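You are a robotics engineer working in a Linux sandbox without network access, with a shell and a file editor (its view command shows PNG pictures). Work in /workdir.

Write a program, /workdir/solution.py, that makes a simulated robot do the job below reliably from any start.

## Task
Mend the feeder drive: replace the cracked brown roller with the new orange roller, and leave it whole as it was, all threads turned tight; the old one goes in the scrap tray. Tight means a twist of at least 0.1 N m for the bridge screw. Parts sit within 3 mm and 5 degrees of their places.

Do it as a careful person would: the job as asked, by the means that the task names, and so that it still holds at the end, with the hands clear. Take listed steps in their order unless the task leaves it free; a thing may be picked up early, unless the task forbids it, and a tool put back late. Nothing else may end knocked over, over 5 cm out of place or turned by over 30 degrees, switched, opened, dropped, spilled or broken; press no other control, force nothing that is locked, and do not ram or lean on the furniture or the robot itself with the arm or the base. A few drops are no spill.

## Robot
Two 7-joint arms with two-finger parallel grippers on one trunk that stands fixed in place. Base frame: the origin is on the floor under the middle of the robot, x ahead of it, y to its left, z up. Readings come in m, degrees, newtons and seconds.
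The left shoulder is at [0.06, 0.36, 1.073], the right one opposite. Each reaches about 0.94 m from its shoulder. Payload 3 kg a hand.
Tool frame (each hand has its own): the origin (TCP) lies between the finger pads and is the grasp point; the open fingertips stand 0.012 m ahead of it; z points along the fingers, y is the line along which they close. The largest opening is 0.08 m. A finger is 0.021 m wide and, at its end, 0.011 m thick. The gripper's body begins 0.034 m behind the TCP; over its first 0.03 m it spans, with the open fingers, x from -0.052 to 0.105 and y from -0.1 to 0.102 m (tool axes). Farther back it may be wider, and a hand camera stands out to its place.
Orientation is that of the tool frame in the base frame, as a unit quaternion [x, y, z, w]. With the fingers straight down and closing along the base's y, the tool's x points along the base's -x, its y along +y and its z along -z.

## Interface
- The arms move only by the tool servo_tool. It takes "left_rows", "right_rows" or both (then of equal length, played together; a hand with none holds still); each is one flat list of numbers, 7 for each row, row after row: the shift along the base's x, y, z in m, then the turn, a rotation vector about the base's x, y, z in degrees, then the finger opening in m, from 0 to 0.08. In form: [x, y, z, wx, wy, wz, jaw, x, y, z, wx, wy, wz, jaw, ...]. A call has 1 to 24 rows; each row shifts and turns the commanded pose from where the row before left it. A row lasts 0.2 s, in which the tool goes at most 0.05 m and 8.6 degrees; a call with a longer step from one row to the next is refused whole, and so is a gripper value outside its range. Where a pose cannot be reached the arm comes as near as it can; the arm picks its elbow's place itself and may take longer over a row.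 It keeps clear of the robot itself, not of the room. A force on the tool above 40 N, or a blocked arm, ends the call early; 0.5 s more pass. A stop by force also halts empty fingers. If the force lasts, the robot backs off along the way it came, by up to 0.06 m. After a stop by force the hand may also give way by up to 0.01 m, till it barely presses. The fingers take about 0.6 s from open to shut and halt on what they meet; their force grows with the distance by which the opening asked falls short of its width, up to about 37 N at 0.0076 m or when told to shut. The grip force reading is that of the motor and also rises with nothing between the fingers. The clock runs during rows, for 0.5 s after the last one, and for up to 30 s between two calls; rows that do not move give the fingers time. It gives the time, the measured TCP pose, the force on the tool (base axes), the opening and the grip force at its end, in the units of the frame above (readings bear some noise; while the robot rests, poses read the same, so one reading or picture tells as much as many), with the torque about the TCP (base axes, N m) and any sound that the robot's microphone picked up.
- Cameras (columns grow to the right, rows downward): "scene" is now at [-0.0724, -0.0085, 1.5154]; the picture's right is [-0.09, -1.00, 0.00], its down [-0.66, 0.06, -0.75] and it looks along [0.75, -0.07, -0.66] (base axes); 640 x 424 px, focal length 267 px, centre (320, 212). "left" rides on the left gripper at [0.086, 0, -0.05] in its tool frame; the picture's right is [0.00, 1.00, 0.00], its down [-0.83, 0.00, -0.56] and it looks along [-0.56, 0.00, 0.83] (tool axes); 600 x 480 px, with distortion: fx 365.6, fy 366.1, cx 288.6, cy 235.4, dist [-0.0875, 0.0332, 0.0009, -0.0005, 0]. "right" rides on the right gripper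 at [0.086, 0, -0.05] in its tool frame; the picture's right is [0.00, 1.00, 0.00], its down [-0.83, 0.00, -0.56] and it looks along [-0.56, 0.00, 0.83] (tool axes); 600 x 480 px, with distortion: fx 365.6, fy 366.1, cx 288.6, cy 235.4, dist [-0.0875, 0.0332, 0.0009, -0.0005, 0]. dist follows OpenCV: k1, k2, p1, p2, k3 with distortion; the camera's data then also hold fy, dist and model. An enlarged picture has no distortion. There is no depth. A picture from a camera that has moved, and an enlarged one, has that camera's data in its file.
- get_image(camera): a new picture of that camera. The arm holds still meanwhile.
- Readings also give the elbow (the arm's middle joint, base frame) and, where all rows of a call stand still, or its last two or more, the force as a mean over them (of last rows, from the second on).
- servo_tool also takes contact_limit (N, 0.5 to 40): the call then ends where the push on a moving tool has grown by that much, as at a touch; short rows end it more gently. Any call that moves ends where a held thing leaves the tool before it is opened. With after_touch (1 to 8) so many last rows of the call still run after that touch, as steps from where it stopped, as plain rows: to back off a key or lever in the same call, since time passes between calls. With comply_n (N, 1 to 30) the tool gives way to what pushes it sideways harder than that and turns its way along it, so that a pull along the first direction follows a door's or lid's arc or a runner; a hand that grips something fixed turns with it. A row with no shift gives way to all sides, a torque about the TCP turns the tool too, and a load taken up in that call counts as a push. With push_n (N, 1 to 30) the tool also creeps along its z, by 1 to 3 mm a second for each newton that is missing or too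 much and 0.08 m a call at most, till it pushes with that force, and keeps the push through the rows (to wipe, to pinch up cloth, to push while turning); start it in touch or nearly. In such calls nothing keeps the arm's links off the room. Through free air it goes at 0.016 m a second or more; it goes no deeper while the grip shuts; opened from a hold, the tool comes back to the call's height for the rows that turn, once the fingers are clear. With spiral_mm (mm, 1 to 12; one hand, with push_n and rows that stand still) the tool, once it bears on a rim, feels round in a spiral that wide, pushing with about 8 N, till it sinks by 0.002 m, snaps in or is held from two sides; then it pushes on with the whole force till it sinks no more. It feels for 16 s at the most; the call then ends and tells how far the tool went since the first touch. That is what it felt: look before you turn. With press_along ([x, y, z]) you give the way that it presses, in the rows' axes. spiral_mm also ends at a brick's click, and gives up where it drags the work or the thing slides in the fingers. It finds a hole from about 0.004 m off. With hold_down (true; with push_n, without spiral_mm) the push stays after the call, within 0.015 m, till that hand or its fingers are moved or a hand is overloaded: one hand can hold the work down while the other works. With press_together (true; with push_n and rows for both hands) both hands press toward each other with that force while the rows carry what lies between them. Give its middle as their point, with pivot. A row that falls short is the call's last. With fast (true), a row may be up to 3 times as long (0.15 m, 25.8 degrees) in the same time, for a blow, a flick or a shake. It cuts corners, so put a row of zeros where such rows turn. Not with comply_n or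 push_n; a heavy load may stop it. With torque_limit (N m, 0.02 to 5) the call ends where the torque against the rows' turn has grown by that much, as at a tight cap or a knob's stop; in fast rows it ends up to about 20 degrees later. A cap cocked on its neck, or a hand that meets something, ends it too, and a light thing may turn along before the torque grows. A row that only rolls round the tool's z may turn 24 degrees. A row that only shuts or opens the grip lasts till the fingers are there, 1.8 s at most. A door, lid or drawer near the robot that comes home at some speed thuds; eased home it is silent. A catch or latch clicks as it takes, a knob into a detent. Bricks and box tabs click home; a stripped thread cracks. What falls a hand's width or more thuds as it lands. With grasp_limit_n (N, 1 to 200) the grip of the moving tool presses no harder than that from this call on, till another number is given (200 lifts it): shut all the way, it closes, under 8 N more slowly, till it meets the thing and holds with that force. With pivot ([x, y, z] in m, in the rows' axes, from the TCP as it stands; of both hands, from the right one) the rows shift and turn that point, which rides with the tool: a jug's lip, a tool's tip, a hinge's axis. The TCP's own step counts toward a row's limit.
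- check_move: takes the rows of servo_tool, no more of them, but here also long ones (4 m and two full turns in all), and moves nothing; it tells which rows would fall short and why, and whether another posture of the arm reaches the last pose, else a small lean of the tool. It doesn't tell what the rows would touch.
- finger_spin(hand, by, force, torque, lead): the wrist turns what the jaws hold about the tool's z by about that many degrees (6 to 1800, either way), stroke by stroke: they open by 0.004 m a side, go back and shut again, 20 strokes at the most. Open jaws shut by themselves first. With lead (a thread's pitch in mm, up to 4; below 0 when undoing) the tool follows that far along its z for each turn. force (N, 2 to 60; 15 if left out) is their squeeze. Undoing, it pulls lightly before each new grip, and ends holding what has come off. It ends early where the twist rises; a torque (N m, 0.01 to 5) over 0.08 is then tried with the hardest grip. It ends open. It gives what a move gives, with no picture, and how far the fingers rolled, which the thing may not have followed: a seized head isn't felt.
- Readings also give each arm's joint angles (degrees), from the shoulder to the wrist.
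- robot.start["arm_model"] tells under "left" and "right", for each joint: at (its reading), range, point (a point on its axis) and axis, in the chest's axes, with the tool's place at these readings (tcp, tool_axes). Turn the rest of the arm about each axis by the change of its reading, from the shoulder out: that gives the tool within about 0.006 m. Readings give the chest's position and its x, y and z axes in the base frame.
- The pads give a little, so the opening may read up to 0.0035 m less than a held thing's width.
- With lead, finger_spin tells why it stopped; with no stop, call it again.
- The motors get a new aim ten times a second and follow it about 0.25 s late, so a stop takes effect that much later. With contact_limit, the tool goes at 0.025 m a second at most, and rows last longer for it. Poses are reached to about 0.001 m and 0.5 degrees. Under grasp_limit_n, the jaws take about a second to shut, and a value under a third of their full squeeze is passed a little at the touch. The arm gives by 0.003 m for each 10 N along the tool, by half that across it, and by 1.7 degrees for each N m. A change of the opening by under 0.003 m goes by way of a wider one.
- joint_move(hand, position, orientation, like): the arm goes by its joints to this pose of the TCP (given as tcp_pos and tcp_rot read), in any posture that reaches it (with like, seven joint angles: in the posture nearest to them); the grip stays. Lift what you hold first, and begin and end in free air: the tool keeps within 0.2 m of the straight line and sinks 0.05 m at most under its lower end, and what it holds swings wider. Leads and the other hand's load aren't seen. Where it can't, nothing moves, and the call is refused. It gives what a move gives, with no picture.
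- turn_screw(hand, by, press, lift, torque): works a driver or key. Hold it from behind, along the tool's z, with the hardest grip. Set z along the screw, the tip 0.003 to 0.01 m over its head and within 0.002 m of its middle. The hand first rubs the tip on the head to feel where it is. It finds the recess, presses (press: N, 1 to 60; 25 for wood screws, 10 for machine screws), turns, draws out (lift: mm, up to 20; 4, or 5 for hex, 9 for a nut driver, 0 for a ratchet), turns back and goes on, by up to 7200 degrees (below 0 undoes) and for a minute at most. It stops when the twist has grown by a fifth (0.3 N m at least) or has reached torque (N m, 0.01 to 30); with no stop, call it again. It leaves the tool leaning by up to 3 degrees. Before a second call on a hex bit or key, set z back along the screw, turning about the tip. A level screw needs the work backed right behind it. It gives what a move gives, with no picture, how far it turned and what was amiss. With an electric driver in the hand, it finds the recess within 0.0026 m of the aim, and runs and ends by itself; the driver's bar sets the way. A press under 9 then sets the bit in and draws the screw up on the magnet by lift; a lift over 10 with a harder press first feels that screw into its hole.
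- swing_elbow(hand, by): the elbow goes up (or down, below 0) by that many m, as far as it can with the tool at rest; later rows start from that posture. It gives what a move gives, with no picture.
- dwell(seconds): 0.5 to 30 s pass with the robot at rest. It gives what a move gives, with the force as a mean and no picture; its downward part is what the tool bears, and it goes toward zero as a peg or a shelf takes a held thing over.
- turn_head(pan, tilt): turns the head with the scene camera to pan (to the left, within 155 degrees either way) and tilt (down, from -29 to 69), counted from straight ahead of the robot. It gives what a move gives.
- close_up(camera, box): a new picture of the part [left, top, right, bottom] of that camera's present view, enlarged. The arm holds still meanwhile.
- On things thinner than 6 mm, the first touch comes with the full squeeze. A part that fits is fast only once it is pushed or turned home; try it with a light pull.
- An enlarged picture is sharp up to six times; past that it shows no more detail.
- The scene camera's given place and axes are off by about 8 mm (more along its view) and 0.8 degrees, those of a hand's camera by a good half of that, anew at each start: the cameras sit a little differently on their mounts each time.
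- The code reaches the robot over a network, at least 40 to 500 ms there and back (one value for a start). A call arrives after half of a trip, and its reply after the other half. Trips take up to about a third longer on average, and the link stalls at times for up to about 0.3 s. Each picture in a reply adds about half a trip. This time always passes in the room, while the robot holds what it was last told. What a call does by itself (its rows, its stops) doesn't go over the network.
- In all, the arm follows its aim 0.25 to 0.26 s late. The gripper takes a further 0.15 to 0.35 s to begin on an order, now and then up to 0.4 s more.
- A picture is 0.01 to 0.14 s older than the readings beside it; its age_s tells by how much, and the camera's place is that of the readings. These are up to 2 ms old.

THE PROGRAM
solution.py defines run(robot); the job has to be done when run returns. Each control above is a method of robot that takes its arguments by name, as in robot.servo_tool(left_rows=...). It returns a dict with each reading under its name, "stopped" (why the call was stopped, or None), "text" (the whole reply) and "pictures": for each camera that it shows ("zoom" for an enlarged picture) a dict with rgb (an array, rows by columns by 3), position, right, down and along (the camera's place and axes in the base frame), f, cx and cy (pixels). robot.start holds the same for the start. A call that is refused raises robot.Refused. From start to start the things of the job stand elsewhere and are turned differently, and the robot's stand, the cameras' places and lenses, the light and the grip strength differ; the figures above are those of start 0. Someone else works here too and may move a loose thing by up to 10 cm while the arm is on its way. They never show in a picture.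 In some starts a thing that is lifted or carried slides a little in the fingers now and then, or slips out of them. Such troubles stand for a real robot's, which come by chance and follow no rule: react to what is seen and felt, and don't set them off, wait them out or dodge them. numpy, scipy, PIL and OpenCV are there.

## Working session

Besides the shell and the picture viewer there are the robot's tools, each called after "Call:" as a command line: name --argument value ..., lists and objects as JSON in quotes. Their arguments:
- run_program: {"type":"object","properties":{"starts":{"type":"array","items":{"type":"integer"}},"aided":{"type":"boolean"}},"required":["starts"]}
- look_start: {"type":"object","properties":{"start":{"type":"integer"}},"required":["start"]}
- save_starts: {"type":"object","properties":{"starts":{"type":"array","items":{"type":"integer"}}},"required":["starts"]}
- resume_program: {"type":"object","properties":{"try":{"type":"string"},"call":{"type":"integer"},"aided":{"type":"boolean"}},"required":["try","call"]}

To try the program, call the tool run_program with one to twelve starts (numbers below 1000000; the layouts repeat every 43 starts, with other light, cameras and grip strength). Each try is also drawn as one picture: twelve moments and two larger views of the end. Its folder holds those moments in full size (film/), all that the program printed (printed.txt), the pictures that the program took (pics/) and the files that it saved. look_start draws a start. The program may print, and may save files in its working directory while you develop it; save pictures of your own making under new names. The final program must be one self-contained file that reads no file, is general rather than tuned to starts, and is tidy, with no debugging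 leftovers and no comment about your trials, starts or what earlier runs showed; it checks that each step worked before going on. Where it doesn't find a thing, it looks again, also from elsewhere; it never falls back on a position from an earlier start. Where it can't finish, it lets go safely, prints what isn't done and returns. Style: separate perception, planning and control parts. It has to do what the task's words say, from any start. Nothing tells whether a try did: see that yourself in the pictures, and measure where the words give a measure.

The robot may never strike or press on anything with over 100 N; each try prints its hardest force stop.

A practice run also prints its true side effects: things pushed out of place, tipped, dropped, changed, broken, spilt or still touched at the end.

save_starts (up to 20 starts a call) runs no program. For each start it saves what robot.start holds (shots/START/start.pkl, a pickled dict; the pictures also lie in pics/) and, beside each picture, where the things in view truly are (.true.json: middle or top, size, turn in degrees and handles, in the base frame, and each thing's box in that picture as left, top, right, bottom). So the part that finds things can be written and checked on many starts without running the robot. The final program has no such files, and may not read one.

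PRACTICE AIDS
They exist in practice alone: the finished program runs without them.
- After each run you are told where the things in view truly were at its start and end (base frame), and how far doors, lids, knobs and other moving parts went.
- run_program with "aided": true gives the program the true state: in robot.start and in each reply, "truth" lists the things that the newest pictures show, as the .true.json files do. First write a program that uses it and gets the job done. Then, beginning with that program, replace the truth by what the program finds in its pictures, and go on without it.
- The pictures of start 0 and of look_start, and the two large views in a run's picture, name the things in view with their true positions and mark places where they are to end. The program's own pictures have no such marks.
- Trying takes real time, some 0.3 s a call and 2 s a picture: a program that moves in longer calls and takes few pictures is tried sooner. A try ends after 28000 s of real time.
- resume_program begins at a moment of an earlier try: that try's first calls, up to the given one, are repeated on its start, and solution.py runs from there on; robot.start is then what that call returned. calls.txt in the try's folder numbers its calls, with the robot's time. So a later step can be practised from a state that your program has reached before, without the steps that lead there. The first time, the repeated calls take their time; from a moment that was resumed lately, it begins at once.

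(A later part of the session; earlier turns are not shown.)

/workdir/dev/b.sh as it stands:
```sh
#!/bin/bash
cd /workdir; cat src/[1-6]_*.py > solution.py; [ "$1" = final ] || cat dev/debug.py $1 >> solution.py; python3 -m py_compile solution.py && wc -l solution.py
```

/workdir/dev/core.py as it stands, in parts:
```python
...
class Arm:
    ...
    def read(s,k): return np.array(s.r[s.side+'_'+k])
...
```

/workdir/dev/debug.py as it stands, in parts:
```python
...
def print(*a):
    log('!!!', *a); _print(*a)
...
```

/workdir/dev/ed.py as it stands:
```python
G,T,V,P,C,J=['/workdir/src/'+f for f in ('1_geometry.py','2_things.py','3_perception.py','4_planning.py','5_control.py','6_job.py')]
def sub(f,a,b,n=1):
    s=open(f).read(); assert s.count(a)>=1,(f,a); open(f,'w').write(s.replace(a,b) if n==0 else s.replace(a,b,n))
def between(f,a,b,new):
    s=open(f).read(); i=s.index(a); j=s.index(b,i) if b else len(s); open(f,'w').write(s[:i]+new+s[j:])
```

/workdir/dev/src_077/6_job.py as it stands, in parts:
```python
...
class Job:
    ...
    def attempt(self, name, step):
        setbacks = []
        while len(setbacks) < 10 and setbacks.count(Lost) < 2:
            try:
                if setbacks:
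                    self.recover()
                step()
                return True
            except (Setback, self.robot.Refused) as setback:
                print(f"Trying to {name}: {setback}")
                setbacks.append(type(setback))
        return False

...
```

```bash
cd /workdir; sed -n 1,320p src/3_perception.py
```

```text
# ======================================================================================================================
# Perception
# ======================================================================================================================

class View:
    """A picture with the model of the camera that took it."""

    def __init__(self, picture, frame=None):
        axes = Rotation.from_matrix(np.column_stack([picture[key] for key in ("right", "down", "along")]))
        self.frame = pose(picture["position"], axes.as_matrix()) if frame is None else frame
        self.image = picture["rgb"].astype(np.float32)
        self.size = np.array(self.image.shape[1::-1])
        self.focal = np.array([picture["f"], picture.get("fy", picture["f"])])
        self.centre = np.array([picture["cx"], picture["cy"]])
        self.distortion = np.array(picture.get("dist", np.zeros(5)), float)
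        self.clear = np.ones(self.image.shape[:2], np.uint8)

    def mask_fingers(self, tool, gap):
        for side in (1, -1):
            pad = grid((-0.0105, 0.0105), (0, 0.011), (0.012, -0.008))
            shank = np.vstack([grid((-0.0105, 0.0105), (0.004, 0.015), -0.004),
                               grid((-0.012, 0.012), (0.006, 0.032), -0.045)])
            for body in (pad, shank):
                pixels = self.project(apply(tool, (body + (0, gap / 2, 0)) * (1, side, 1)))
                cv2.fillConvexPoly(self.clear, cv2.convexHull(pixels.astype(np.int32)), 0)

    def project(self, points):
        local = apply(inv(self.frame), points)
        x, y = np.moveaxis(local[..., :2] / np.maximum(local[..., 2:], 0.01), -1, 0)
        k1, k2, p1, p2, k3 = self.distortion
        r2 = np.minimum(x * x + y * y, 4)
        gain = 1 + r2 * (k1 + r2 * (k2 + r2 * k3))
        bent = [x * gain + 2 * p1 * x * y + p2 * (r2 + 2 * x * x), y * gain + 2 * p2 * x * y + p1 * (r2 + 2 * y * y)]
        return np.stack(bent, -1) * self.focal + self.centre

    def ray(self, pixel):
        bent = (np.asarray(pixel, float) - self.centre) / self.focal
        straight = cv2.undistortPoints(bent.reshape(1, 1, 2), np.eye(3), self.distortion).ravel()
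        return self.frame[:3, :3] @ np.r_[straight, 1]

    def meet(self, pixel, z):
        """The point that a pixel shows at a height."""
        ray = self.ray(pixel)
        return self.frame[:3, 3] + ray * (z - self.frame[2, 3]) / ray[2]

    def sees(self, points, border=8):
        pixels = self.project(points)
        inside = np.all((pixels > border) & (pixels < self.size - border), axis=-1)
        column, row = np.clip(pixels, 0, self.size - 1).astype(int).T
        return inside & (self.clear[row, column] > 0)

    def sample(self, pixels, image=None, blend=cv2.INTER_CUBIC):
        pixels = np.clip(pixels - 0.5, -9, 9999).astype(np.float32, copy=False)
        return cv2.remap(self.image if image is None else image, pixels, None, blend)

    @cached_property
    def features(self):
        """Maps of brightness, of edge strength and of each colour, free of the camera's colour cast."""
        smooth = cv2.GaussianBlur(self.image, (0, 0), 0.8)
        greys = smooth[np.ptp(smooth, axis=2) < 0.3 * smooth.max(axis=2)]
        tint = np.median(greys[greys.sum(axis=1) >= np.median(greys.sum(axis=1))], axis=0)
        red, green, blue = np.moveaxis(smooth / tint, 2, 0)
        total = red + green + blue + 0.1
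        redness, yellowness, light = (red - green) / total, (green - blue) / total, np.log(total / 3.1)
        strength, hue = np.hypot(redness, yellowness), np.degrees(np.arctan2(yellowness, redness))
        maps = {"light": light, "redness": redness,
                "edge": np.minimum(np.hypot(*np.gradient(light)), 0.06) / 0.06,
                "black": (np.clip(-light, 0, 1) * np.clip(cv2.blur(redness - yellowness, (5, 5)) / 0.06, 0.15, 1) *
                          (cv2.dilate(redness, np.ones((5, 5))) < 0.13)),
                "red": (strength > 0.17) & (hue > -25) & (hue < 12),
                "orange": (strength > 0.26) & (hue > 13) & (hue < 47),
                "yellow": (strength > 0.13) & (hue > 48) & (hue < 95),
                "brown": (strength > 0.08) & (strength < 0.28) & (hue > -10) & (hue < 40) & (light < -0.3)}
        maps["brown"] &= ~maps["red"]
        return {name: values.astype(np.float32) * self.clear for name, values in maps.items()}


# ---- Coarse search. A clue says that a feature is higher at some points of a thing than at others, and by how much.

def line(start, end, count=9):
    return np.linspace(start, end, count)


def clues_for(thing):
    if thing is DRIVE:
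        beside = line((-0.08, -0.031, PLATE_TOP), (0.085, -0.03, PLATE_TOP))
        rim = np.vstack([line((-0.1, -0.051, PLATE_TOP), (0.1, -0.051, PLATE_TOP), 3), beside,
                         line((0.1, -0.04, PLATE_TOP), (0.1, 0.04, PLATE_TOP), 5)])
        surround = np.vstack([line((-0.1, -0.075, 0), (0.1, -0.075, 0)), line((0.13, -0.04, 0), (0.13, 0.04, 0), 5)])
        white = line((-0.074, -0.044, PLATE_TOP), (-0.006, -0.044, PLATE_TOP))
        red = line((0.041, -0.043, PLATE_TOP), (0.079, -0.043, PLATE_TOP))
        return [("light", white, beside, 0.6), ("light", surround, rim, 0.6), ("redness", red, beside[5:], 0.17),
                ("redness", red, line((0.041, -0.064, PLATE_TOP), (0.079, -0.064, PLATE_TOP)), 0.17)]
    if thing is TRAY:
        return [("red", grid(np.linspace(-0.058, 0.058, 7), np.linspace(-0.043, 0.043, 5), 0.02),
                 np.vstack([grid((-0.08, 0.08), np.linspace(-0.04, 0.04, 5), 0.02),
                            grid(np.linspace(-0.05, 0.05, 5), (-0.065, 0.065), 0.02)]), 0.9)]
    if thing is DRIVER:
        return [("yellow", circle(0.009, (0, 0, 0.195), 8), circle(0.035, (0, 0, 0.195), 8), 0.9),
                ("light", circle(0.035, (0, 0, 0.15), 8), circle(0.005, (0, 0, 0.15), 8), 0.8)]
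    middle = (0, 0, 0.75 * thing.height)
    if thing is BRIDGE:
        return [("black", circle(0.003, middle, 6), circle(0.02, middle, 12), 0.5)]
    if thing is FALLEN:
        handle, shaft = line((0, -0.02, 0.024), (0, 0.02, 0.024)), line((0, 0.075, 0.01), (0, 0.12, 0.01))
        return [("yellow", circle(0.006, (0, 0.044, 0.024), 8), circle(0.027, (0, 0.044, 0.024), 12), 0.8),
                ("black", handle, np.vstack([handle + (x, 0, 0) for x in (-0.028, 0.028)]), 0.35),
                ("edge", shaft, np.vstack([shaft + (x, 0, 0) for x in (-0.016, 0.016)]), 0.6)]
    return [(thing.colour, circle(0.6 * thing.radius, middle, 12), circle(1.9 * thing.radius, middle, 12), 0.9)]


def search(view, clues, area, yaws, step, doubted, level):
    """The level pose that meets the clues best, and how well: about 1 where the thing is.

    It is sought at a level over the bench, wherever it would show in front of an area. Doubted places come later.
    """
    camera = view.frame[:3, 3]
    area = area + (camera[:2, None] - area) * level / (camera[2] - BENCH)
    margin = int(max(norm(points[:, :2], axis=1).max() for clue in clues for points in clue[1:3]) / step) + 1
    xs, ys = (np.arange(low - margin * step, high + margin * step, step) for low, high in area)
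    distance = norm(camera - (xs.mean(), ys.mean(), BENCH + level))
    cell, layers = np.ones([int(step * view.focal[0] / distance / 2) * 2 + 1] * 2, np.uint8), {}

    def mean_at(feature, points, yaw):
        key = feature, points[0, 2]
        if key not in layers:
            pixels = view.project(grid(xs, ys, BENCH + level + key[1])).reshape(len(xs), len(ys), 2)
            image = cv2.dilate(view.features[feature], cell) if feature == "edge" else view.features[feature]
            layers[key] = cv2.GaussianBlur(view.sample(pixels, cv2.blur(image, cell.shape)), (0, 0), 0.6)
        cells = np.rint(points @ turn("z", yaw).T / step).astype(int) + margin
        rows, columns = weight.shape
        return sum(layers[key][i:i + rows, j:j + columns] for i, j, _ in cells) / len(cells)

    weight = np.ones((len(xs) - 2 * margin, len(ys) - 2 * margin))
    for x, y in doubted:
        weight[np.hypot(xs[margin:-margin, None] - x, ys[margin:-margin] - y) < 0.015] *= 0.6
    results = []
    for yaw in yaws:
        met = [np.clip((mean_at(feature, high, yaw) - mean_at(feature, low, yaw)) / full, 0, 1.5)
               for feature, high, low, full in clues]
        score = cv2.GaussianBlur(np.prod(met, axis=0) ** (1 / len(met)), (0, 0), 0.6)
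        i, j = np.unravel_index((score * weight).argmax(), score.shape)
        found = flat((xs[i + margin], ys[j + margin], BENCH + level), yaw)
        results.append((score[i, j] * weight[i, j], found, score[i, j]))
    return max(results, key=lambda result: result[0])[1:]


def around(frame, span):
    return [(value - span, value + span) for value in frame[:2, 3]]


def spot(view, thing, area=AREA, doubted=()):
    """Where a thing stands, to a few millimetres of what the camera tells, or None."""
    yaws = {DRIVE: range(-180, 180, 4), FALLEN: range(-180, 180, 4), TRAY: range(-180, 0, 10)}.get(thing, (0,))
    step, least = (0.002, 0.35) if isinstance(thing, Part) else (0.003, 0.5)
    levels = (0, HOLDER_TOP / 2, HOLDER_TOP) if thing is FALLEN else (0,)
    finds = [search(view, clues_for(thing), area, yaws, step, doubted, level) for level in levels]
    found, score = max(finds, key=lambda find: find[1])
    return found if score > least else None


# ---- Fine fit. An edge is a row: a point, the direction there, and the colour by which the inner side stands out.

TINTS = {"light": np.full(3, 1 / 3), "dark": np.full(3, -1 / 3), "any": np.zeros(3),
         "red": np.array([1, -0.5, -0.5]), "brown": np.array([1, -0.5, -0.5]),
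         "orange": np.array([1, -0.2, -0.8]), "yellow": np.array([0.5, 0.5, -1])}


def segments(starts, ends, tint, spacing):
    """Evenly spaced edges along straight lines."""
    steps = ends - starts
    counts = np.maximum(1, np.rint(norm(steps, axis=1) / spacing)).astype(int)
    shares = np.concatenate([(np.arange(count) + 0.5) / count for count in counts])[:, None]
    starts, steps = np.repeat(starts, counts, axis=0), np.repeat(steps, counts, axis=0)
    return np.c_[starts + shares * steps, steps / norm(steps, axis=1, keepdims=True),
                 np.tile(TINTS[tint], (len(steps), 1))]


def loop(corners, tint, spacing=0.004):
    """The edges of a polygon that runs counter-clockwise."""
    return segments(corners, np.roll(corners, -1, axis=0), tint, spacing)


def spacing_in(view, frame):
    return 4 * norm(frame[:3, 3] - view.frame[:3, 3]) / view.focal[0]


def outline(view, frame, points, tint):
    """The silhouette of a convex body."""
    return loop(points[ConvexHull(view.project(apply(frame, points))).vertices[::-1]], tint, spacing_in(view, frame))


def averted(view, frame, edges, margin=0):
    """For the edges of a top face: whether the wall below is turned away from the camera."""
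    camera = apply(inv(frame), view.frame[:3, 3])
    return np.sum((camera - edges[:, :3]) * np.cross(edges[:, 3:6], (0, 0, 1)), axis=1) < margin


def drive_edges(view, frame, closed):
    plate = loop(rectangle((-0.11, 0.11), (-0.055, 0.055), 0.0145), "dark", 0.011)
    edges = [loop(rectangle((-0.08, 0), (-0.0494, -0.0382), PLATE_TOP), "light"),
             loop(rectangle((0.035, 0.085), (-0.0498, -0.0358), PLATE_TOP), "red"), plate[averted(view, frame, plate)]]
    if closed:
        bridge = loop(rectangle((-0.082, 0.082), (-0.012, 0.012), BRIDGE_TOP), "light", 0.006)
        edges.append(bridge[averted(view, frame, bridge, 0.04)])
    else:
        edges += [loop(circle(0.0025, (u, 0, 0.047), 10), "dark") for u in POSTS]
    return np.vstack(edges)


def part_edges(view, frame, pieces):
    """The outlines of a part's pieces and the marks on their faces, as far as they show."""
    camera_z = apply(inv(frame), view.frame[:3, 3])[2]
    edges, nearer = [], []
    for piece in pieces[::-1] if camera_z > 0 else pieces:
        marks = [loop(mark, tint, spacing_in(view, frame)) for mark, tint in piece.marks
                 if (camera_z > mark[0, 2]) == (mark[0, 2] > piece.corners[:, 2].mean())]
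        shown = np.vstack([outline(view, frame, piece.corners, piece.colour), *marks])
        for hull in nearer:
            shown = shown[np.any(view.project(apply(frame, shown[:, :3])) @ hull[:, :2].T + hull[:, 2] > 2, axis=1)]
        edges.append(shown)
        nearer.append(ConvexHull(view.project(apply(frame, piece.corners))).equations)
    edges = np.vstack(edges)
    return edges[np.sort(np.unique(view.project(apply(frame, edges[:, :3])) // 4, axis=0, return_index=True)[1])]


def pad_edges(gap):
    """The outer edges of the two finger pads, in the tool's frame."""
    lines = np.array([((86, 27, 108.4), (86, 77, 108.4)), ((86, 94, 95), (87, 94, -35)),
                      ((73, 80, -48), (-67, 80, -48)), ((-81, 67, -48), (-81, 33, -48))]) * 1e-4 + (0, gap / 2, 0)
    lines = np.vstack([lines[:, ::-1], lines * (1, -1, 1)])
    return segments(lines[:, 0], lines[:, 1], "dark", 0.0013)


def crosswise(directions):
    return directions[:, ::-1] * (-1, 1)


def in_picture(view, frame, edges):
    """The edges' pixels and their outward normals."""
    pixels = view.project(apply(frame, edges[:, :3]))
    along = view.project(apply(frame, edges[:, :3] + 1e-4 * edges[:, 3:6])) - pixels
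    return pixels, crosswise(along) / norm(along, axis=1, keepdims=True)


def strength(steps):
    return np.abs(steps) @ TINTS["light"].astype(np.float32)


def contrast(steps, edges):
    tints = edges[:, 6:].astype(np.float32)
    return np.where(tints.any(axis=1), sum(steps[..., i] * tints[:, i] for i in range(3)), strength(steps))


def best_shift(view, frame, edges, freedom):
    """The shift that meets the most edges, along the first two free axes in units of their freedom, and their step."""
    pixels, normals = in_picture(view, frame, edges)
    axes = np.flatnonzero(freedom[:3] > 0.001)[:2]
    flows = np.array([in_picture(view, frame @ pose(np.eye(3)[axis] * freedom[axis]), edges)[0] - pixels
                      for axis in axes])
    ranges = [np.linspace(-1, 1, 2 * int(min(30, norm(flow, axis=1).mean() / 1.5)) + 3) for flow in flows]
    shifts = np.stack(np.meshgrid(*ranges), -1).reshape(-1, len(axes))
    pixels = np.float32(pixels + np.tensordot(shifts, flows, 1))
    across, along = (view.sample(pixels - way, blend=cv2.INTER_LINEAR) -
                     view.sample(pixels + way, blend=cv2.INTER_LINEAR)
                     for way in np.float32([normals, crosswise(normals)]) * 1.5)
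    steps = np.clip(contrast(across, edges) - 2 * strength(along), 0, 10).mean(axis=1)
    return shifts[steps.argmax()] @ np.eye(6)[axes], steps.max()


def trace(view, frame, edges, reach):
    """For each edge the strongest step within reach across it: its pixel, the normal, and whether there is one."""
    pixels, normals = in_picture(view, frame, edges)
    offsets = np.arange(-reach - 2, reach + 2.01, 0.5)
    across = pixels + normals * offsets[:, None, None]
    profile = sum(view.sample(across + side * crosswise(normals)) for side in (-1, 0, 1)) / 3
    steps = contrast(-2 * gaussian_filter1d(profile, 1.2, axis=0, order=1), edges)
    peak = steps[4:-4].argmax(axis=0) + 4
    before, top, after = (steps[peak + side, np.arange(len(edges))] for side in (-1, 0, 1))
    offset = offsets[peak] + 0.5 * np.clip(0.5 * (before - after) / np.minimum(before - 2 * top + after, -1e-6), -1, 1)
    return pixels + normals * offset[:, None], normals, (top > 3) & (peak > 4) & (peak < len(offsets) - 5)


def fit(view, guess, edges, freedom):
    """Fits edges to a picture. Returns the pose and the share of the edges that lie on a step in the picture.

    freedom is how far the guess may be off, along and about its own three axes.
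    """
    edges = edges[view.sees(apply(guess, edges[:, :3]))]
    if len(edges) < 20:
        return guess, 0
    freedom = np.array(freedom)
    change = best_shift(view, guess, edges, freedom)[0]
    for reach in (8, 5, 3, 2, 2):
        pixels, normals, found = trace(view, guess @ twist(change * freedom), edges, reach)
        scale = max(0.25, reach / 6 - 0.2)

        def distances(values):
            offsets = view.project(apply(guess @ twist(values * freedom), edges[:, :3])) - pixels
            return np.sum(offsets * normals, axis=1)[found]

        apart, step = distances(change), np.zeros(6)
        slopes = np.column_stack([distances(change + unit / 100) - apart for unit in np.eye(6)]) * 100
        for _ in range(12):
            weighted = slopes.T / (scale ** 2 + (apart + slopes @ step) ** 2)
            step = -np.linalg.solve(weighted @ slopes + np.eye(6), weighted @ apart + change)
        change = change + step
    return guess @ twist(change * freedom), np.sum(np.abs(distances(change)) < 0.8) / len(edges)


def best_fit(view, guesses, edges, freedom, least):
    """The best fit from several guesses, or None if too small a share of its edges is met."""
    best = None
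    for guess in guesses:
        found, share = fit(view, guess, edges, freedom)
        if share > least:
            best, least = found, share
        if share > 0.75:
            break
    return best
```

```bash
cd /workdir; sed -n 320,610p src/3_perception.py
```

```text
    return best


def fit_drive(view, guess, closed, tilt=0.1):
    guesses = [guess @ flat((0, 0, 0), yaw) for yaw in (0, 1.5, -1.5, 3, -3)]
    return best_fit(view, guesses, drive_edges(view, guess, closed), (0.012, 0.012, 0.01, tilt, tilt, 2.5), 0.45)


def anchored_edges(view, pieces, anchor, local):
    """A part's edges in the frame of an anchor, in which it has a local pose."""
    edges = part_edges(view, anchor @ local, pieces)
    return np.c_[apply(local, edges[:, :3]), edges[:, 3:6] @ local[:3, :3].T, edges[:, 6:]]


def fit_part(view, pieces, anchor, local, freedom):
    """Fits a part that is free to shift along and to turn about the axes of an anchor."""
    for _ in range(2):
        anchor, share = fit(view, anchor, anchored_edges(view, pieces, anchor, local), freedom)
    return anchor @ local, share


def fit_resting(view, part, guess, span):
    """Fits a part that rests about as guessed, within a span. One that rests firmly keeps its tilt and its height."""
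    anchor, tilt = pose(apply(guess, part.waist)), part.wobble
    local = inv(anchor) @ guess
    if is_flat(guess):
        local, tilt = pose(rotation=align(guess[:3, 2], (0, 0, np.sign(guess[2, 2])))) @ local, 1e-3
    found, share = fit_part(view, part.pieces, anchor, local, (span, span, 0.003, tilt, tilt, 3 if part.oblong else 8))
    ray, rise = apply(found, part.waist) - view.frame[:3, 3], part.lowest(guess) - part.lowest(found)
    return pose(ray * rise / ray[2]) @ found if tilt <= 1 else found, share - 20 * abs(rise)


def supports(part, point):
    """The heights at which a part may rest with its middle at a point of the drive's frame."""
    inside = min(0.11 - abs(point[0]), 0.055 - abs(point[1]))
    rules = [(0, inside < 0.012 or part.oblong), (PLATE_TOP, inside > -0.012), (0.037, inside > 0),
             (BRIDGE_TOP, inside > 0.02), (GUIDE_TOP, part.oblong and inside > -0.012 and point[1] > 0),
             (HOLDER_TOP, part is FALLEN and inside < 0)]
    if part.seat is not None:
        rules.append((part.seat[2, 3], norm(point[:2] - part.seat[:2, 3]) < 0.01))
    return [height for height, holds in rules if holds]


def sinks_into(part, place, drive):
    """Whether a pose would put some of a part inside the drive's plate."""
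    return np.all(np.abs(apply(inv(drive) @ place, part.corners)) < (0.105, 0.05, PLATE_TOP - 0.007), axis=1).any()


def colour_spot(part, place):
    """The point at which a part shows its colour. The bridge does so on whichever face of its knob is up."""
    corners = apply(place, part.corners if part in SCREWS else part.pieces[-1].corners)
    return np.r_[corners.mean(axis=0)[:2], corners[:, 2].max() if part is BRIDGE else corners[:, 2].mean()]


def colour_met(view, part, place):
    """From 0 to 1, how far the picture has a part's colour where it should."""
    if not part.colour:
        return 0.28
    pixels = view.project(circle(0.004 if part is BRIDGE else 0.6 * part.radius, colour_spot(part, place), 12))
    return np.clip(view.sample(pixels[None], view.features[part.colour]).mean(), 0, 1)


def bearings(view, point):
    """The yaws in which long straight edges pass a point, the plainest first."""
    yaws, scores = np.arange(0, 180), []
    strip = grid(np.linspace(-0.075, 0.075, 40), np.arange(-0.025, 0.025, 0.0005), 0)
    for yaw in yaws:
        points = apply(flat(point, yaw), strip)
        colours = view.sample(view.project(points).reshape(40, -1, 2), blend=cv2.INTER_LINEAR)
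        steps = np.minimum(strength(colours[:, 2:] - colours[:, :-2]), 12) * view.sees(points).reshape(40, -1)[:, 1:-1]
        profile = steps.mean(axis=0)
        scores.append(np.sort(profile)[-6:].mean() - np.median(profile))
    scores = np.array(scores)
    peaks = yaws[scores == maximum_filter1d(scores, 7, mode="wrap")]
    return sorted(peaks, key=lambda yaw: -scores[yaw])[:2]


def lengthwise(view, part, point, tilt, bearings):
    """The yaws at which a tilted oblong part would show along one of some bearings."""
    yaws, axis = np.arange(0, 360.5, 0.5), tilt[:, np.argmax(np.ptp(part.corners, axis=0))]
    axes = Rotation.from_euler("z", yaws[:, None], degrees=True).apply(axis)
    planes = [np.cross(point - view.frame[:3, 3], turn("z", bearing)[:, 0]) for bearing in bearings]
    return yaws[np.nonzero(np.diff(np.sign(planes @ axes.T)))[1]]


def postures(view, part, point, drive):
    """The ways in which a part that shows at a point may rest, the likeliest first."""
    freedom = np.array([0.8, 0.8, 0, 0, 0, 0]) * part.radius
    lines, likely = bearings(view, point) if part.oblong else None, []
    levels = (0, PLATE_TOP, 0.019, GUIDE_TOP, 0.037, 0.047, BRIDGE_TOP, HOLDER_TOP)
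    for level, (pitch, roll) in product(levels, part.rests):
        guesses, tilt = [], turn("xy", (roll, pitch))
        yaws = lengthwise(view, part, point, tilt, lines) if part.oblong else range(0, 360, 12 if roll % 180 else 360)
        for yaw in yaws:
            local = pose(rotation=turn("z", yaw) @ tilt)
            local = pose(-colour_spot(part, local)) @ local
            anchor = pose(view.meet(view.project(point), BENCH + level - part.lowest(local)))
            if level in supports(part, (inv(drive) @ anchor)[:3, 3]):
                edges = anchored_edges(view, part.pieces, anchor, local)
                shift, step = best_shift(view, anchor, edges[::len(edges) // 100 + 1], freedom)
                guess = anchor @ twist(shift * freedom) @ local
                if not sinks_into(part, guess, drive):
                    guesses.append((step * (0.4 + colour_met(view, part, guess)), guess))
        likely += sorted(guesses, key=lambda guess: -guess[0])[:2 if part.oblong else 4]
    return [guess for _, guess in sorted(likely, key=lambda guess: -guess[0])]


def locate(view, part, point, drive, witness=None):
    """The pose of a part that shows at a point, or None. A second view, from elsewhere, may bear witness to it."""
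    best, best_score = None, 0.57
    for guess in postures(view, part, point, drive)[:30]:
        found, share = fit_resting(view, part, guess, part.radius / 3)
        score = share + 0.4 * colour_met(view, part, found)
        if part.oblong and witness is not None and share > 0.2 and witness.sees(found[None, :3, 3])[0]:
            seconded = fit(witness, found, part_edges(witness, found, part.pieces), (0.0015,) * 3 + (1,) * 3)[1]
            score = (score + seconded + 0.4 * colour_met(witness, part, found)) / 2
        score += part.poise * is_flat(found)
        if score > best_score:
            best, best_score = found, score
    return best


def lookalikes(view, part, middle, span):
    """The points round one at which the outline of a small part shows, in any of its rests, the plainest first."""
    down, right = np.gradient(cv2.GaussianBlur(view.image.mean(axis=2), (0, 0), 0.8))
    across = [np.abs(right * np.cos(angle) + down * np.sin(angle))
              for angle in np.linspace(0, np.pi, 12, False, dtype=np.float32)]
    steps = [cv2.dilate(np.clip(across[i] - 2 * across[i - 6], 0, 4) * view.clear, np.ones((3, 3))) for i in range(12)]
    steps = np.pad([step - cv2.blur(step, (15, 15)) for step in steps], ((0, 0), (250, 250), (250, 250)))
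    cells = middle + grid(*[np.arange(-span, span + 0.001, 0.03)] * 2, 0)
    poses = [pose(rotation=turn("xyz", (roll, pitch, yaw)))
             for pitch, roll in part.rests for yaw in range(0, 360, 30 if roll % 180 else 360)]
    matches, points = [], []
    for cell, local in product(cells[view.sees(cells, -30)], poses):
        frame = pose(cell - colour_spot(part, local)) @ local
        reach = min(100, int(0.02 * view.focal[0] / norm(cell - view.frame[:3, 3])))
        pixels, normals = in_picture(view, frame, part_edges(view, frame, part.pieces))
        ways = np.rint(np.arctan2(normals[:, 1], normals[:, 0]) * 12 / np.pi).astype(int) % 12
        score = np.mean([steps[way, row:row + 2 * reach, column:column + 2 * reach]
                         for way, (column, row) in zip(ways, (pixels + 250 - reach).astype(int))], axis=0)
        pixel = view.project(cell) + np.unravel_index(score.argmax(), score.shape)[::-1] - reach
        matches.append((score.max(), view.meet(pixel, cell[2])))
    for _, point in sorted(matches, key=lambda match: -match[0]):
        if all(norm(point - other) > 0.008 for other in points):
            points.append(point)
    return points


def agree(part, first, second):
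    """Whether two poses of a part are alike, as far as its looks tell."""
    axes = np.abs(np.sum(first[:3, :3] * second[:3, :3], axis=0))
    apart = norm(apply(first, part.waist) - apply(second, part.waist))
    return apart < 0.005 and axes[2] > 0.96 and (axes[0] > 0.996 or not part.oblong)


def confirm(view, part, place):
    """A part's pose if it is plainly where it's thought to be, else None."""
    found, share = fit_resting(view, part, place, 0.006)
    return found if share > 0.42 and agree(part, found, place) else None


def fit_held(view, part, tool, held):
    """A held part's pose in the tool's frame, as before unless it has plainly slid or tipped; None if unseen."""
    pieces, tilt = (part.pieces[1:], 1e-3) if part is BRIDGE else (part.pieces, 5)
    found, share = fit_part(view, pieces, tool, held, (1e-5, 3e-4, 0.008, 1e-3, tilt, 1e-3))
    found = inv(tool) @ found
    if share < 0.25:
        return None
    return found if abs(found[2, 3] - held[2, 3]) > 0.003 or lean_of(found) > 8 else held


def find_cap(view, near):
    """Where the standing screwdriver is, by the middle of its yellow cap, or None."""
    guess = spot(view, DRIVER, around(near, 0.04))
    if guess is None:
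        return None
    cap, camera = apply(guess, (0, 0, CAP_MIDDLE)), view.frame[:3, 3]
    _, labels, stats, middles = cv2.connectedComponentsWithStats(np.uint8(view.features["yellow"]))
    column, row = np.int32(np.clip(view.project(cap), 0, view.size - 1))
    label = labels[row, column]
    across = np.sqrt(stats[label, cv2.CC_STAT_AREA]) * apply(inv(view.frame), cap)[2] / view.focal[0]
    ray = view.ray(middles[label] + 0.5)
    return flat(camera + ray * (cap[2] - camera[2]) / ray[2] - (0, 0, CAP_MIDDLE)) if 0.018 < across < 0.04 else None


def tip_pixel(view, guess):
    """The pixel of the held screwdriver's dark tip, which shows over bare bench at the top of its shaft, or None."""
    millimetre = 0.001 * view.focal[0] / apply(inv(view.frame), guess)[2]
    light = view.features["light"]
    blurred, apart = cv2.blur(light, (int(3 * millimetre),) * 2), int(6 * millimetre)
    beside = np.min([np.roll(blurred, shift, axis) for shift, axis in ((apart, 1), (-apart, 1), (apart, 0))], axis=0)
    darker = (beside - blurred)[apart:-apart, apart:-apart]
    down, across = (np.indices(darker.shape).T + apart - view.project(guess)[::-1]).T / millimetre
    row, column = np.unravel_index(np.argmax(darker / (1 + (down / 40) ** 2 + (across / 20) ** 4)), darker.shape)
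    threshold = blurred[row + apart, column + apart] + darker[row, column] / 2
    tip = light[row:row + 2 * apart, column:column + 2 * apart] < threshold
    top = np.argmax(tip.sum(axis=1) > 2.5 * millimetre)
    columns = np.nonzero(tip[top + int(1.5 * millimetre):top + int(4 * millimetre)])[1]
    if darker[row, column] < 0.3 or not columns.size:
        return None
    return np.array([column + columns.mean() + 0.5, row + top - 0.2 * millimetre])


def fit_pads(view, tool, gap):
    """The tool's pose as the camera sees it, or None."""
    guesses = [pose(view.frame[:3, 2] * depth) @ tool for depth in sorted(np.arange(-0.03, 0.031, 0.003), key=abs)]
    return best_fit(view, guesses, pad_edges(gap), (0.012, 0.012, 0.005, 1e-3, 1e-3, 0.6), 0.7)


def find_drive(view, guess, closed, tilt=0.1):
    found = fit_drive(view, guess, closed, tilt)
    if found is None:
        guess = spot(view, DRIVE, around(guess, 0.13))
        found = None if guess is None else fit_drive(view, guess, closed, tilt)
    return found


def holes(view, near):
    """The dark round spots that are as wide as a pin's hole, taken to be as high as a point, and how dark each is."""
    millimetre = 0.001 * view.focal[0] / norm(near - view.frame[:3, 3])
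    light = cv2.GaussianBlur(view.features["light"], (0, 0), 1.5 * millimetre)
    shifts = np.int32(circle(8 * millimetre, count=8)[:, :2])
    darker = np.min([np.roll(light, shift, (0, 1)) for shift in shifts], axis=0) - light
    peaks = np.argwhere((darker == maximum_filter(darker, int(8 * millimetre))) & (darker > 0.12))
    return np.reshape([view.meet(pixel[::-1] + 0.5, near[2]) for pixel in peaks], (-1, 3)), darker[tuple(peaks.T)]


def find_holder(view, near):
    """Where the empty holder is, by the hole in its top, or None."""
    mouth = apply(near, (0, 0, HOLDER_TOP))
    spots, darkness = holes(view, mouth)
    darkness = darkness * (norm(spots - mouth, axis=1) < 0.02)
    return flat(spots[darkness.argmax()] - (0, 0, HOLDER_TOP)) if np.any(darkness > 0.6) else None


def hole_rows(view, middle, span):
    """The middles of the rows of four holes, spaced like the bridge's, near a point; the plainest first."""
    (spots, darkness), rows = holes(view, middle), []
    for first, last in combinations(spots, 2):
        centre, length = (first + last) / 2, norm(last - first)
        if 0.122 < length < 0.17 and norm(centre - middle) < span:
            along, across, _ = np.abs(apply(inv(flat(centre, heading(last - first))), spots).T) * 2 * POSTS[0] / length
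            on_it = (along < 0.08) & (across < 0.009)
            inner = np.hypot(along - ROLLER_PIN, 3 * across) < 0.005
            if inner.sum() == 2 and on_it.sum() < 6:
                rows.append((darkness[inner].min(), centre))
    return [centre for _, centre in sorted(rows, key=lambda row: -row[0])]


def holds_roller(view, tray):
    """Whether as much of the tray's red floor is hidden as a roller hides."""
    floor = apply(tray, slab(0.112, 0.08, OLD_ROLLER.height))
    hidden = view.sees(floor) & (view.sample(view.project(floor)[None], view.features["red"])[0] < 0.5)
    return hidden.sum() > len(OLD_ROLLER.top) / 2


# ---- The rest of the bench

CELL, NO_BENCH, LOW, TALL = 0.005, 0.001, 0.025, 0.27
CELLS = np.stack(np.meshgrid(*(np.arange(low, high, CELL) for low, high in AREA), [BENCH], indexing="ij"), -1)[:, :, 0]


def silhouettes(view, places):
    mask = np.zeros_like(view.clear)
    for thing, frame in places.items():
        body = apply(frame, np.vstack([thing.top, thing.top * (1, 1, 0)]))
        cv2.fillConvexPoly(mask, cv2.convexHull(view.project(body).astype(np.int32)), 1)
    return mask


def clutter(view, places):
    """For each cell the height of whatever stands there, apart from the things at these places."""
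    known = cv2.dilate(silhouettes(view, places), np.ones((13, 13), np.uint8))
    smooth = cv2.morphologyEx(np.uint8(view.features["edge"] < 0.5), cv2.MORPH_OPEN, np.ones((3, 3), np.uint8))
    labels = cv2.connectedComponents(smooth, connectivity=4)[1]
    beside = cv2.dilate(known, np.ones((15, 15), np.uint8)) > known
    bench = labels == np.bincount(labels[beside & (labels > 0)]).argmax()
    bench &= np.abs(view.features["light"] - np.median(view.features["light"][bench])) < 0.35
    bench = cv2.morphologyEx(bench | known, cv2.MORPH_CLOSE, np.ones((5, 5), np.uint8))
    bare = view.sample(view.project(CELLS), bench.astype(np.float32)) > 0.5
    standing = np.uint8(np.maximum.accumulate(bare, axis=0) & ~bare)
    standing = cv2.morphologyEx(standing, cv2.MORPH_OPEN, np.ones((3, 3), np.uint8))
    tall = cv2.morphologyEx(standing, cv2.MORPH_OPEN, cv2.getStructuringElement(cv2.MORPH_ELLIPSE, (17, 17)))
    return np.select([tall > 0, standing > 0, ~bare], [TALL, LOW, NO_BENCH], 0)
```

```bash
cd /workdir; cat > /tmp/p.py <<'E'
exec(open('dev/ed.py').read())
sub(J,'''            except (Setback, self.robot.Refused) as setback:
                print(f"Trying to {name}: {setback}")''','''            except (Setback, self.robot.Refused, ValueError) as setback:  # a fit to an unusable picture gives the last
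                print(f"Trying to {name}: {setback}")''')
E
python3 /tmp/p.py; awk 'length>120' src/*.py; dev/b.sh
```

```text
2279 solution.py
```

Call:
run_program --starts '[63,64,66,70,72,76,89,96]'

```text
start 63: the program ran to its end; ended at 1033 s after 506 calls; force stops 0; side effects: none; picture: runs/078_start63/film.png
truly, at the start (base frame, m): feeder drive base middle [0.746, -0.09, 0.767], turned -102.0 degrees; tape sprocket middle [0.751, -0.068, 0.772], turned -102.0 degrees; new orange roller middle [0.768, -0.287, 0.749], turned 46.0 degrees; brass spacer middle [0.741, -0.112, 0.781], turned -102.0 degrees; steel bridge middle [0.746, -0.09, 0.797], turned -102.0 degrees; bridge screw middle [0.761, -0.021, 0.789], turned -102.0 degrees; bridge screw middle [0.731, -0.158, 0.789], turned -102.0 degrees; cracked brown roller middle [0.741, -0.112, 0.768], turned -102.0 degrees; scrap top [0.85, 0.2, 0.744], turned -90.0 degrees; cross screwdriver middle [0.832, -0.355, 0.846], turned -107.0 degrees; scrap tray middle [0.85, 0.2, 0.755], turned -90.0 degrees
truly, at the end (base frame, m): feeder drive base middle [0.744, -0.093, 0.767], turned -102.0 degrees; tape sprocket middle [0.748, -0.071, 0.772], turned -102.0 degrees; new orange roller middle [0.74, -0.115, 0.768], turned 143.0 degrees; brass spacer middle [0.739, -0.114, 0.781], turned -78.0 degrees; steel bridge middle [0.744, -0.093, 0.797], turned -103.0 degrees; bridge screw middle [0.759, -0.025, 0.789], turned -131.0 degrees; bridge screw middle [0.729, -0.161, 0.789], turned -97.0 degrees; cracked brown roller middle [0.86, 0.196, 0.753], turned -73.0 degrees; scrap top [0.85, 0.2, 0.744], turned -90.0 degrees; cross screwdriver middle [0.829, -0.358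, 0.846], turned -95.0 degrees
Trying to put the cracked roller in the scrap tray: the cracked roller slipped out of the fingers
The feeder drive is mended.
real 744 s, calls 506

start 64: the program ran to its end; ended at 1016 s after 561 calls; force stops 1, the hardest at 40 N; side effects: none; picture: runs/078_start64/film.png
truly, at the start (base frame, m): feeder drive base middle [0.759, -0.086, 0.767], turned -63.0 degrees; tape sprocket middle [0.748, -0.066, 0.772], turned -63.0 degrees; new orange roller middle [0.688, -0.341, 0.749], turned 118.0 degrees; brass spacer middle [0.769, -0.106, 0.781], turned -63.0 degrees; steel bridge middle [0.759, -0.086, 0.797], turned -63.0 degrees; bridge screw middle [0.727, -0.024, 0.789], turned -63.0 degrees; bridge screw middle [0.79, -0.149, 0.789], turned -63.0 degrees; cracked brown roller middle [0.769, -0.106, 0.768], turned -63.0 degrees; scrap top [0.8, 0.25, 0.744], turned -90.0 degrees; cross screwdriver middle [0.782, -0.305, 0.846], turned -107.0 degrees; scrap tray middle [0.8, 0.25, 0.755], turned -90.0 degrees
truly, at the end (base frame, m): feeder drive base middle [0.753, -0.085, 0.767], turned -61.0 degrees; tape sprocket middle [0.742, -0.065, 0.772], turned -61.0 degrees; new orange roller middle [0.764, -0.105, 0.768], turned -163.0 degrees; brass spacer middle [0.764, -0.104, 0.781], turned -155.0 degrees; steel bridge middle [0.753, -0.085, 0.797], turned -62.0 degrees; bridge screw middle [0.719, -0.023, 0.789], turned -65.0 degrees; bridge screw middle [0.787, -0.146, 0.789], turned -81.0 degrees; cracked brown roller middle [0.804, 0.249, 0.753], turned -138.0 degrees; scrap top [0.8, 0.25, 0.744], turned -90.0 degrees; cross screwdriver middle [0.78, -0.308, 0.846], turned -101.0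 degrees
Trying to put in the first screw: the fingers missed the screw
The feeder drive is mended.
real 758 s, calls 561

start 66: the program ran to its end; ended at 789 s after 413 calls; force stops 1, the hardest at 40 N; side effects: none; picture: runs/078_start66/film.png
truly, at the start (base frame, m): feeder drive base middle [0.727, -0.057, 0.767], turned -65.0 degrees; tape sprocket middle [0.718, -0.036, 0.772], turned -65.0 degrees; new orange roller middle [0.73, -0.272, 0.749], turned 5.0 degrees; brass spacer middle [0.736, -0.077, 0.781], turned -65.0 degrees; steel bridge middle [0.727, -0.057, 0.797], turned -65.0 degrees; bridge screw middle [0.698, 0.007, 0.789], turned -65.0 degrees; bridge screw middle [0.756, -0.121, 0.789], turned -65.0 degrees; cracked brown roller middle [0.736, -0.077, 0.768], turned -65.0 degrees; scrap top [0.85, 0.2, 0.744], turned -90.0 degrees; cross screwdriver middle [0.832, -0.355, 0.846], turned -107.0 degrees
truly, at the end (base frame, m): feeder drive base middle [0.729, -0.057, 0.767], turned -66.0 degrees; tape sprocket middle [0.72, -0.036, 0.772], turned -66.0 degrees; new orange roller middle [0.738, -0.077, 0.768], turned 124.0 degrees; brass spacer middle [0.738, -0.077, 0.781], turned -26.0 degrees; steel bridge middle [0.729, -0.056, 0.797], turned -66.0 degrees; bridge screw middle [0.757, -0.121, 0.789], turned 168.0 degrees; cracked brown roller middle [0.857, 0.199, 0.753], turned -158.0 degrees; scrap top [0.85, 0.2, 0.744], turned -90.0 degrees; cross screwdriver middle [0.827, -0.353, 0.846], turned -70.0 degrees
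The feeder drive is mended.
real 597 s, calls 413

start 70: the program ran to its end; ended at 919 s after 485 calls; force stops 0; side effects: none; picture: runs/078_start70/film.png
truly, at the start (base frame, m): feeder drive base middle [0.726, -0.083, 0.767], turned -86.0 degrees; tape sprocket middle [0.725, -0.061, 0.772], turned -86.0 degrees; new orange roller middle [0.646, -0.26, 0.749], turned 80.0 degrees; brass spacer middle [0.728, -0.106, 0.781], turned -86.0 degrees; steel bridge middle [0.726, -0.083, 0.797], turned -86.0 degrees; bridge screw middle [0.722, -0.014, 0.789], turned -86.0 degrees; bridge screw middle [0.731, -0.153, 0.789], turned -86.0 degrees; cracked brown roller middle [0.728, -0.106, 0.768], turned -86.0 degrees; scrap top [0.8, 0.2, 0.744], turned -90.0 degrees; cross screwdriver middle [0.782, -0.356, 0.846], turned -107.0 degrees; scrap tray middle [0.8, 0.2, 0.755], turned -90.0 degrees
truly, at the end (base frame, m): feeder drive base middle [0.728, -0.087, 0.767], turned -88.0 degrees; tape sprocket middle [0.727, -0.065, 0.772], turned -88.0 degrees; new orange roller middle [0.729, -0.109, 0.768], turned 102.0 degrees; brass spacer middle [0.729, -0.11, 0.781], turned -100.0 degrees; steel bridge middle [0.728, -0.088, 0.797], turned -88.0 degrees; bridge screw middle [0.725, -0.017, 0.789], turned -76.0 degrees; bridge screw middle [0.73, -0.157, 0.789], turned -102.0 degrees; cracked brown roller middle [0.801, 0.199, 0.753], turned 180.0 degrees; scrap top [0.8, 0.2, 0.744], turned -90.0 degrees; cross screwdriver middle [0.783, -0.353, 0.846], turned -116.0 degrees
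The feeder drive is mended.
real 758 s, calls 485

start 72: the program ran to its end; ended at 874 s after 495 calls; force stops 0; side effects: none; picture: runs/078_start72/film.png
truly, at the start (base frame, m): feeder drive base middle [0.67, -0.053, 0.767], turned -55.0 degrees; tape sprocket middle [0.657, -0.034, 0.772], turned -55.0 degrees; new orange roller middle [0.707, -0.272, 0.749], turned 69.0 degrees; brass spacer middle [0.682, -0.071, 0.781], turned -55.0 degrees; steel bridge middle [0.67, -0.053, 0.797], turned -55.0 degrees; bridge screw middle [0.629, 0.005, 0.789], turned -55.0 degrees; bridge screw middle [0.71, -0.11, 0.789], turned -55.0 degrees; cracked brown roller middle [0.682, -0.071, 0.768], turned -55.0 degrees; scrap top [0.8, 0.25, 0.744], turned -90.0 degrees; cross screwdriver middle [0.782, -0.305, 0.846], turned -107.0 degrees; scrap tray middle [0.8, 0.25, 0.755], turned -90.0 degrees
truly, at the end (base frame, m): feeder drive base middle [0.665, -0.05, 0.767], turned -58.0 degrees; tape sprocket middle [0.653, -0.031, 0.772], turned -58.0 degrees; new orange roller middle [0.677, -0.069, 0.768], turned 152.0 degrees; brass spacer middle [0.677, -0.069, 0.781], turned -37.0 degrees; steel bridge middle [0.665, -0.05, 0.797], turned -58.0 degrees; bridge screw middle [0.702, -0.109, 0.789], turned -85.0 degrees; cracked brown roller middle [0.805, 0.25, 0.753], turned -12.0 degrees; scrap top [0.8, 0.25, 0.744], turned -90.0 degrees; cross screwdriver middle [0.783, -0.308, 0.846], turned -155.0 degrees
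The feeder drive is mended.
real 765 s, calls 495

start 76: the program ran to its end; ended at 974 s after 497 calls; force stops 0; side effects: none; picture: runs/078_start76/film.png
truly, at the start (base frame, m): feeder drive base middle [0.711, 0.01, 0.767], turned -137.0 degrees; tape sprocket middle [0.727, 0.026, 0.772], turned -137.0 degrees; new orange roller middle [0.744, -0.219, 0.749], turned -131.0 degrees; brass spacer middle [0.695, -0.005, 0.781], turned -137.0 degrees; steel bridge middle [0.711, 0.01, 0.797], turned -137.0 degrees; bridge screw middle [0.762, 0.058, 0.789], turned -137.0 degrees; bridge screw middle [0.66, -0.038, 0.789], turned -137.0 degrees; cracked brown roller middle [0.695, -0.005, 0.768], turned -137.0 degrees; scrap top [0.8, 0.25, 0.744], turned -90.0 degrees; cross screwdriver middle [0.782, -0.306, 0.846], turned -107.0 degrees; scrap tray middle [0.8, 0.25, 0.755], turned -90.0 degrees
truly, at the end (base frame, m): feeder drive base middle [0.708, 0.008, 0.767], turned -135.0 degrees; tape sprocket middle [0.723, 0.024, 0.772], turned -135.0 degrees; new orange roller middle [0.692, -0.008, 0.768], turned -66.0 degrees; steel bridge middle [0.708, 0.009, 0.797], turned -136.0 degrees; bridge screw middle [0.658, -0.041, 0.789], turned 150.0 degrees; cracked brown roller middle [0.8, 0.251, 0.753], turned 19.0 degrees; scrap top [0.8, 0.25, 0.744], turned -90.0 degrees; cross screwdriver middle [0.776, -0.309, 0.846], turned -23.0 degrees
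Trying to put in the second screw: the screw has tipped in the fingers
The feeder drive is mended.
real 746 s, calls 497

start 89: the program ran to its end; ended at 1630 s after 861 calls; force stops 1, the hardest at 40 N; side effects: none; picture: runs/078_start89/film.png
truly, at the start (base frame, m): feeder drive base middle [0.696, 0.046, 0.767], turned -40.0 degrees; tape sprocket middle [0.679, 0.06, 0.772], turned -40.0 degrees; new orange roller middle [0.733, -0.215, 0.749], turned 180.0 degrees; brass spacer middle [0.713, 0.031, 0.781], turned -40.0 degrees; steel bridge middle [0.696, 0.046, 0.797], turned -40.0 degrees; bridge screw middle [0.643, 0.091, 0.789], turned -40.0 degrees; bridge screw middle [0.749, 0.0, 0.789], turned -40.0 degrees; cracked brown roller middle [0.713, 0.031, 0.768], turned -40.0 degrees; scrap top [0.8, 0.25, 0.744], turned -90.0 degrees; cross screwdriver middle [0.782, -0.306, 0.846], turned -107.0 degrees; scrap tray middle [0.8, 0.25, 0.755], turned -90.0 degrees
truly, at the end (base frame, m): feeder drive base middle [0.692, 0.047, 0.767], turned -40.0 degrees; tape sprocket middle [0.675, 0.061, 0.772], turned -40.0 degrees; new orange roller middle [0.71, 0.032, 0.768], turned -25.0 degrees; steel bridge middle [0.693, 0.047, 0.797], turned -40.0 degrees; cracked brown roller middle [0.804, 0.249, 0.753], turned -44.0 degrees; scrap top [0.8, 0.25, 0.744], turned -90.0 degrees; cross screwdriver middle [0.778, -0.302, 0.846], turned -84.0 degrees
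Trying to put in the first screw: the fingers missed the screw
Trying to put in the first screw: the screw won't stand up
Trying to put in the first screw: the screw won't stand up
Trying to put in the first screw: the screw won't stand up
Trying to put in the first screw: the screw slipped out of the fingers
The feeder drive is mended.
real 1282 s, calls 861

start 96: the program ran to its end; ended at 820 s after 448 calls; force stops 0; side effects: none; picture: runs/078_start96/film.png
truly, at the start (base frame, m): feeder drive base middle [0.743, -0.002, 0.767], turned -93.0 degrees; tape sprocket middle [0.744, 0.021, 0.772], turned -93.0 degrees; new orange roller middle [0.667, -0.179, 0.749], turned 127.0 degrees; brass spacer middle [0.742, -0.024, 0.781], turned -93.0 degrees; steel bridge middle [0.743, -0.002, 0.797], turned -93.0 degrees; bridge screw middle [0.747, 0.068, 0.789], turned -93.0 degrees; bridge screw middle [0.74, -0.072, 0.789], turned -93.0 degrees; cracked brown roller middle [0.742, -0.024, 0.768], turned -93.0 degrees; scrap top [0.85, 0.3, 0.744], turned -90.0 degrees; cross screwdriver middle [0.832, -0.255, 0.846], turned -107.0 degrees
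truly, at the end (base frame, m): feeder drive base middle [0.744, -0.002, 0.767], turned -94.0 degrees; tape sprocket middle [0.745, 0.02, 0.772], turned -94.0 degrees; new orange roller middle [0.742, -0.024, 0.768], turned -111.0 degrees; brass spacer middle [0.742, -0.024, 0.781], turned -116.0 degrees; steel bridge middle [0.743, -0.001, 0.797], turned -94.0 degrees; bridge screw middle [0.739, -0.072, 0.789], turned -84.0 degrees; cracked brown roller middle [0.853, 0.299, 0.753], turned -153.0 degrees; scrap top [0.85, 0.3, 0.744], turned -90.0 degrees
The feeder drive is mended.
real 732 s, calls 448
```

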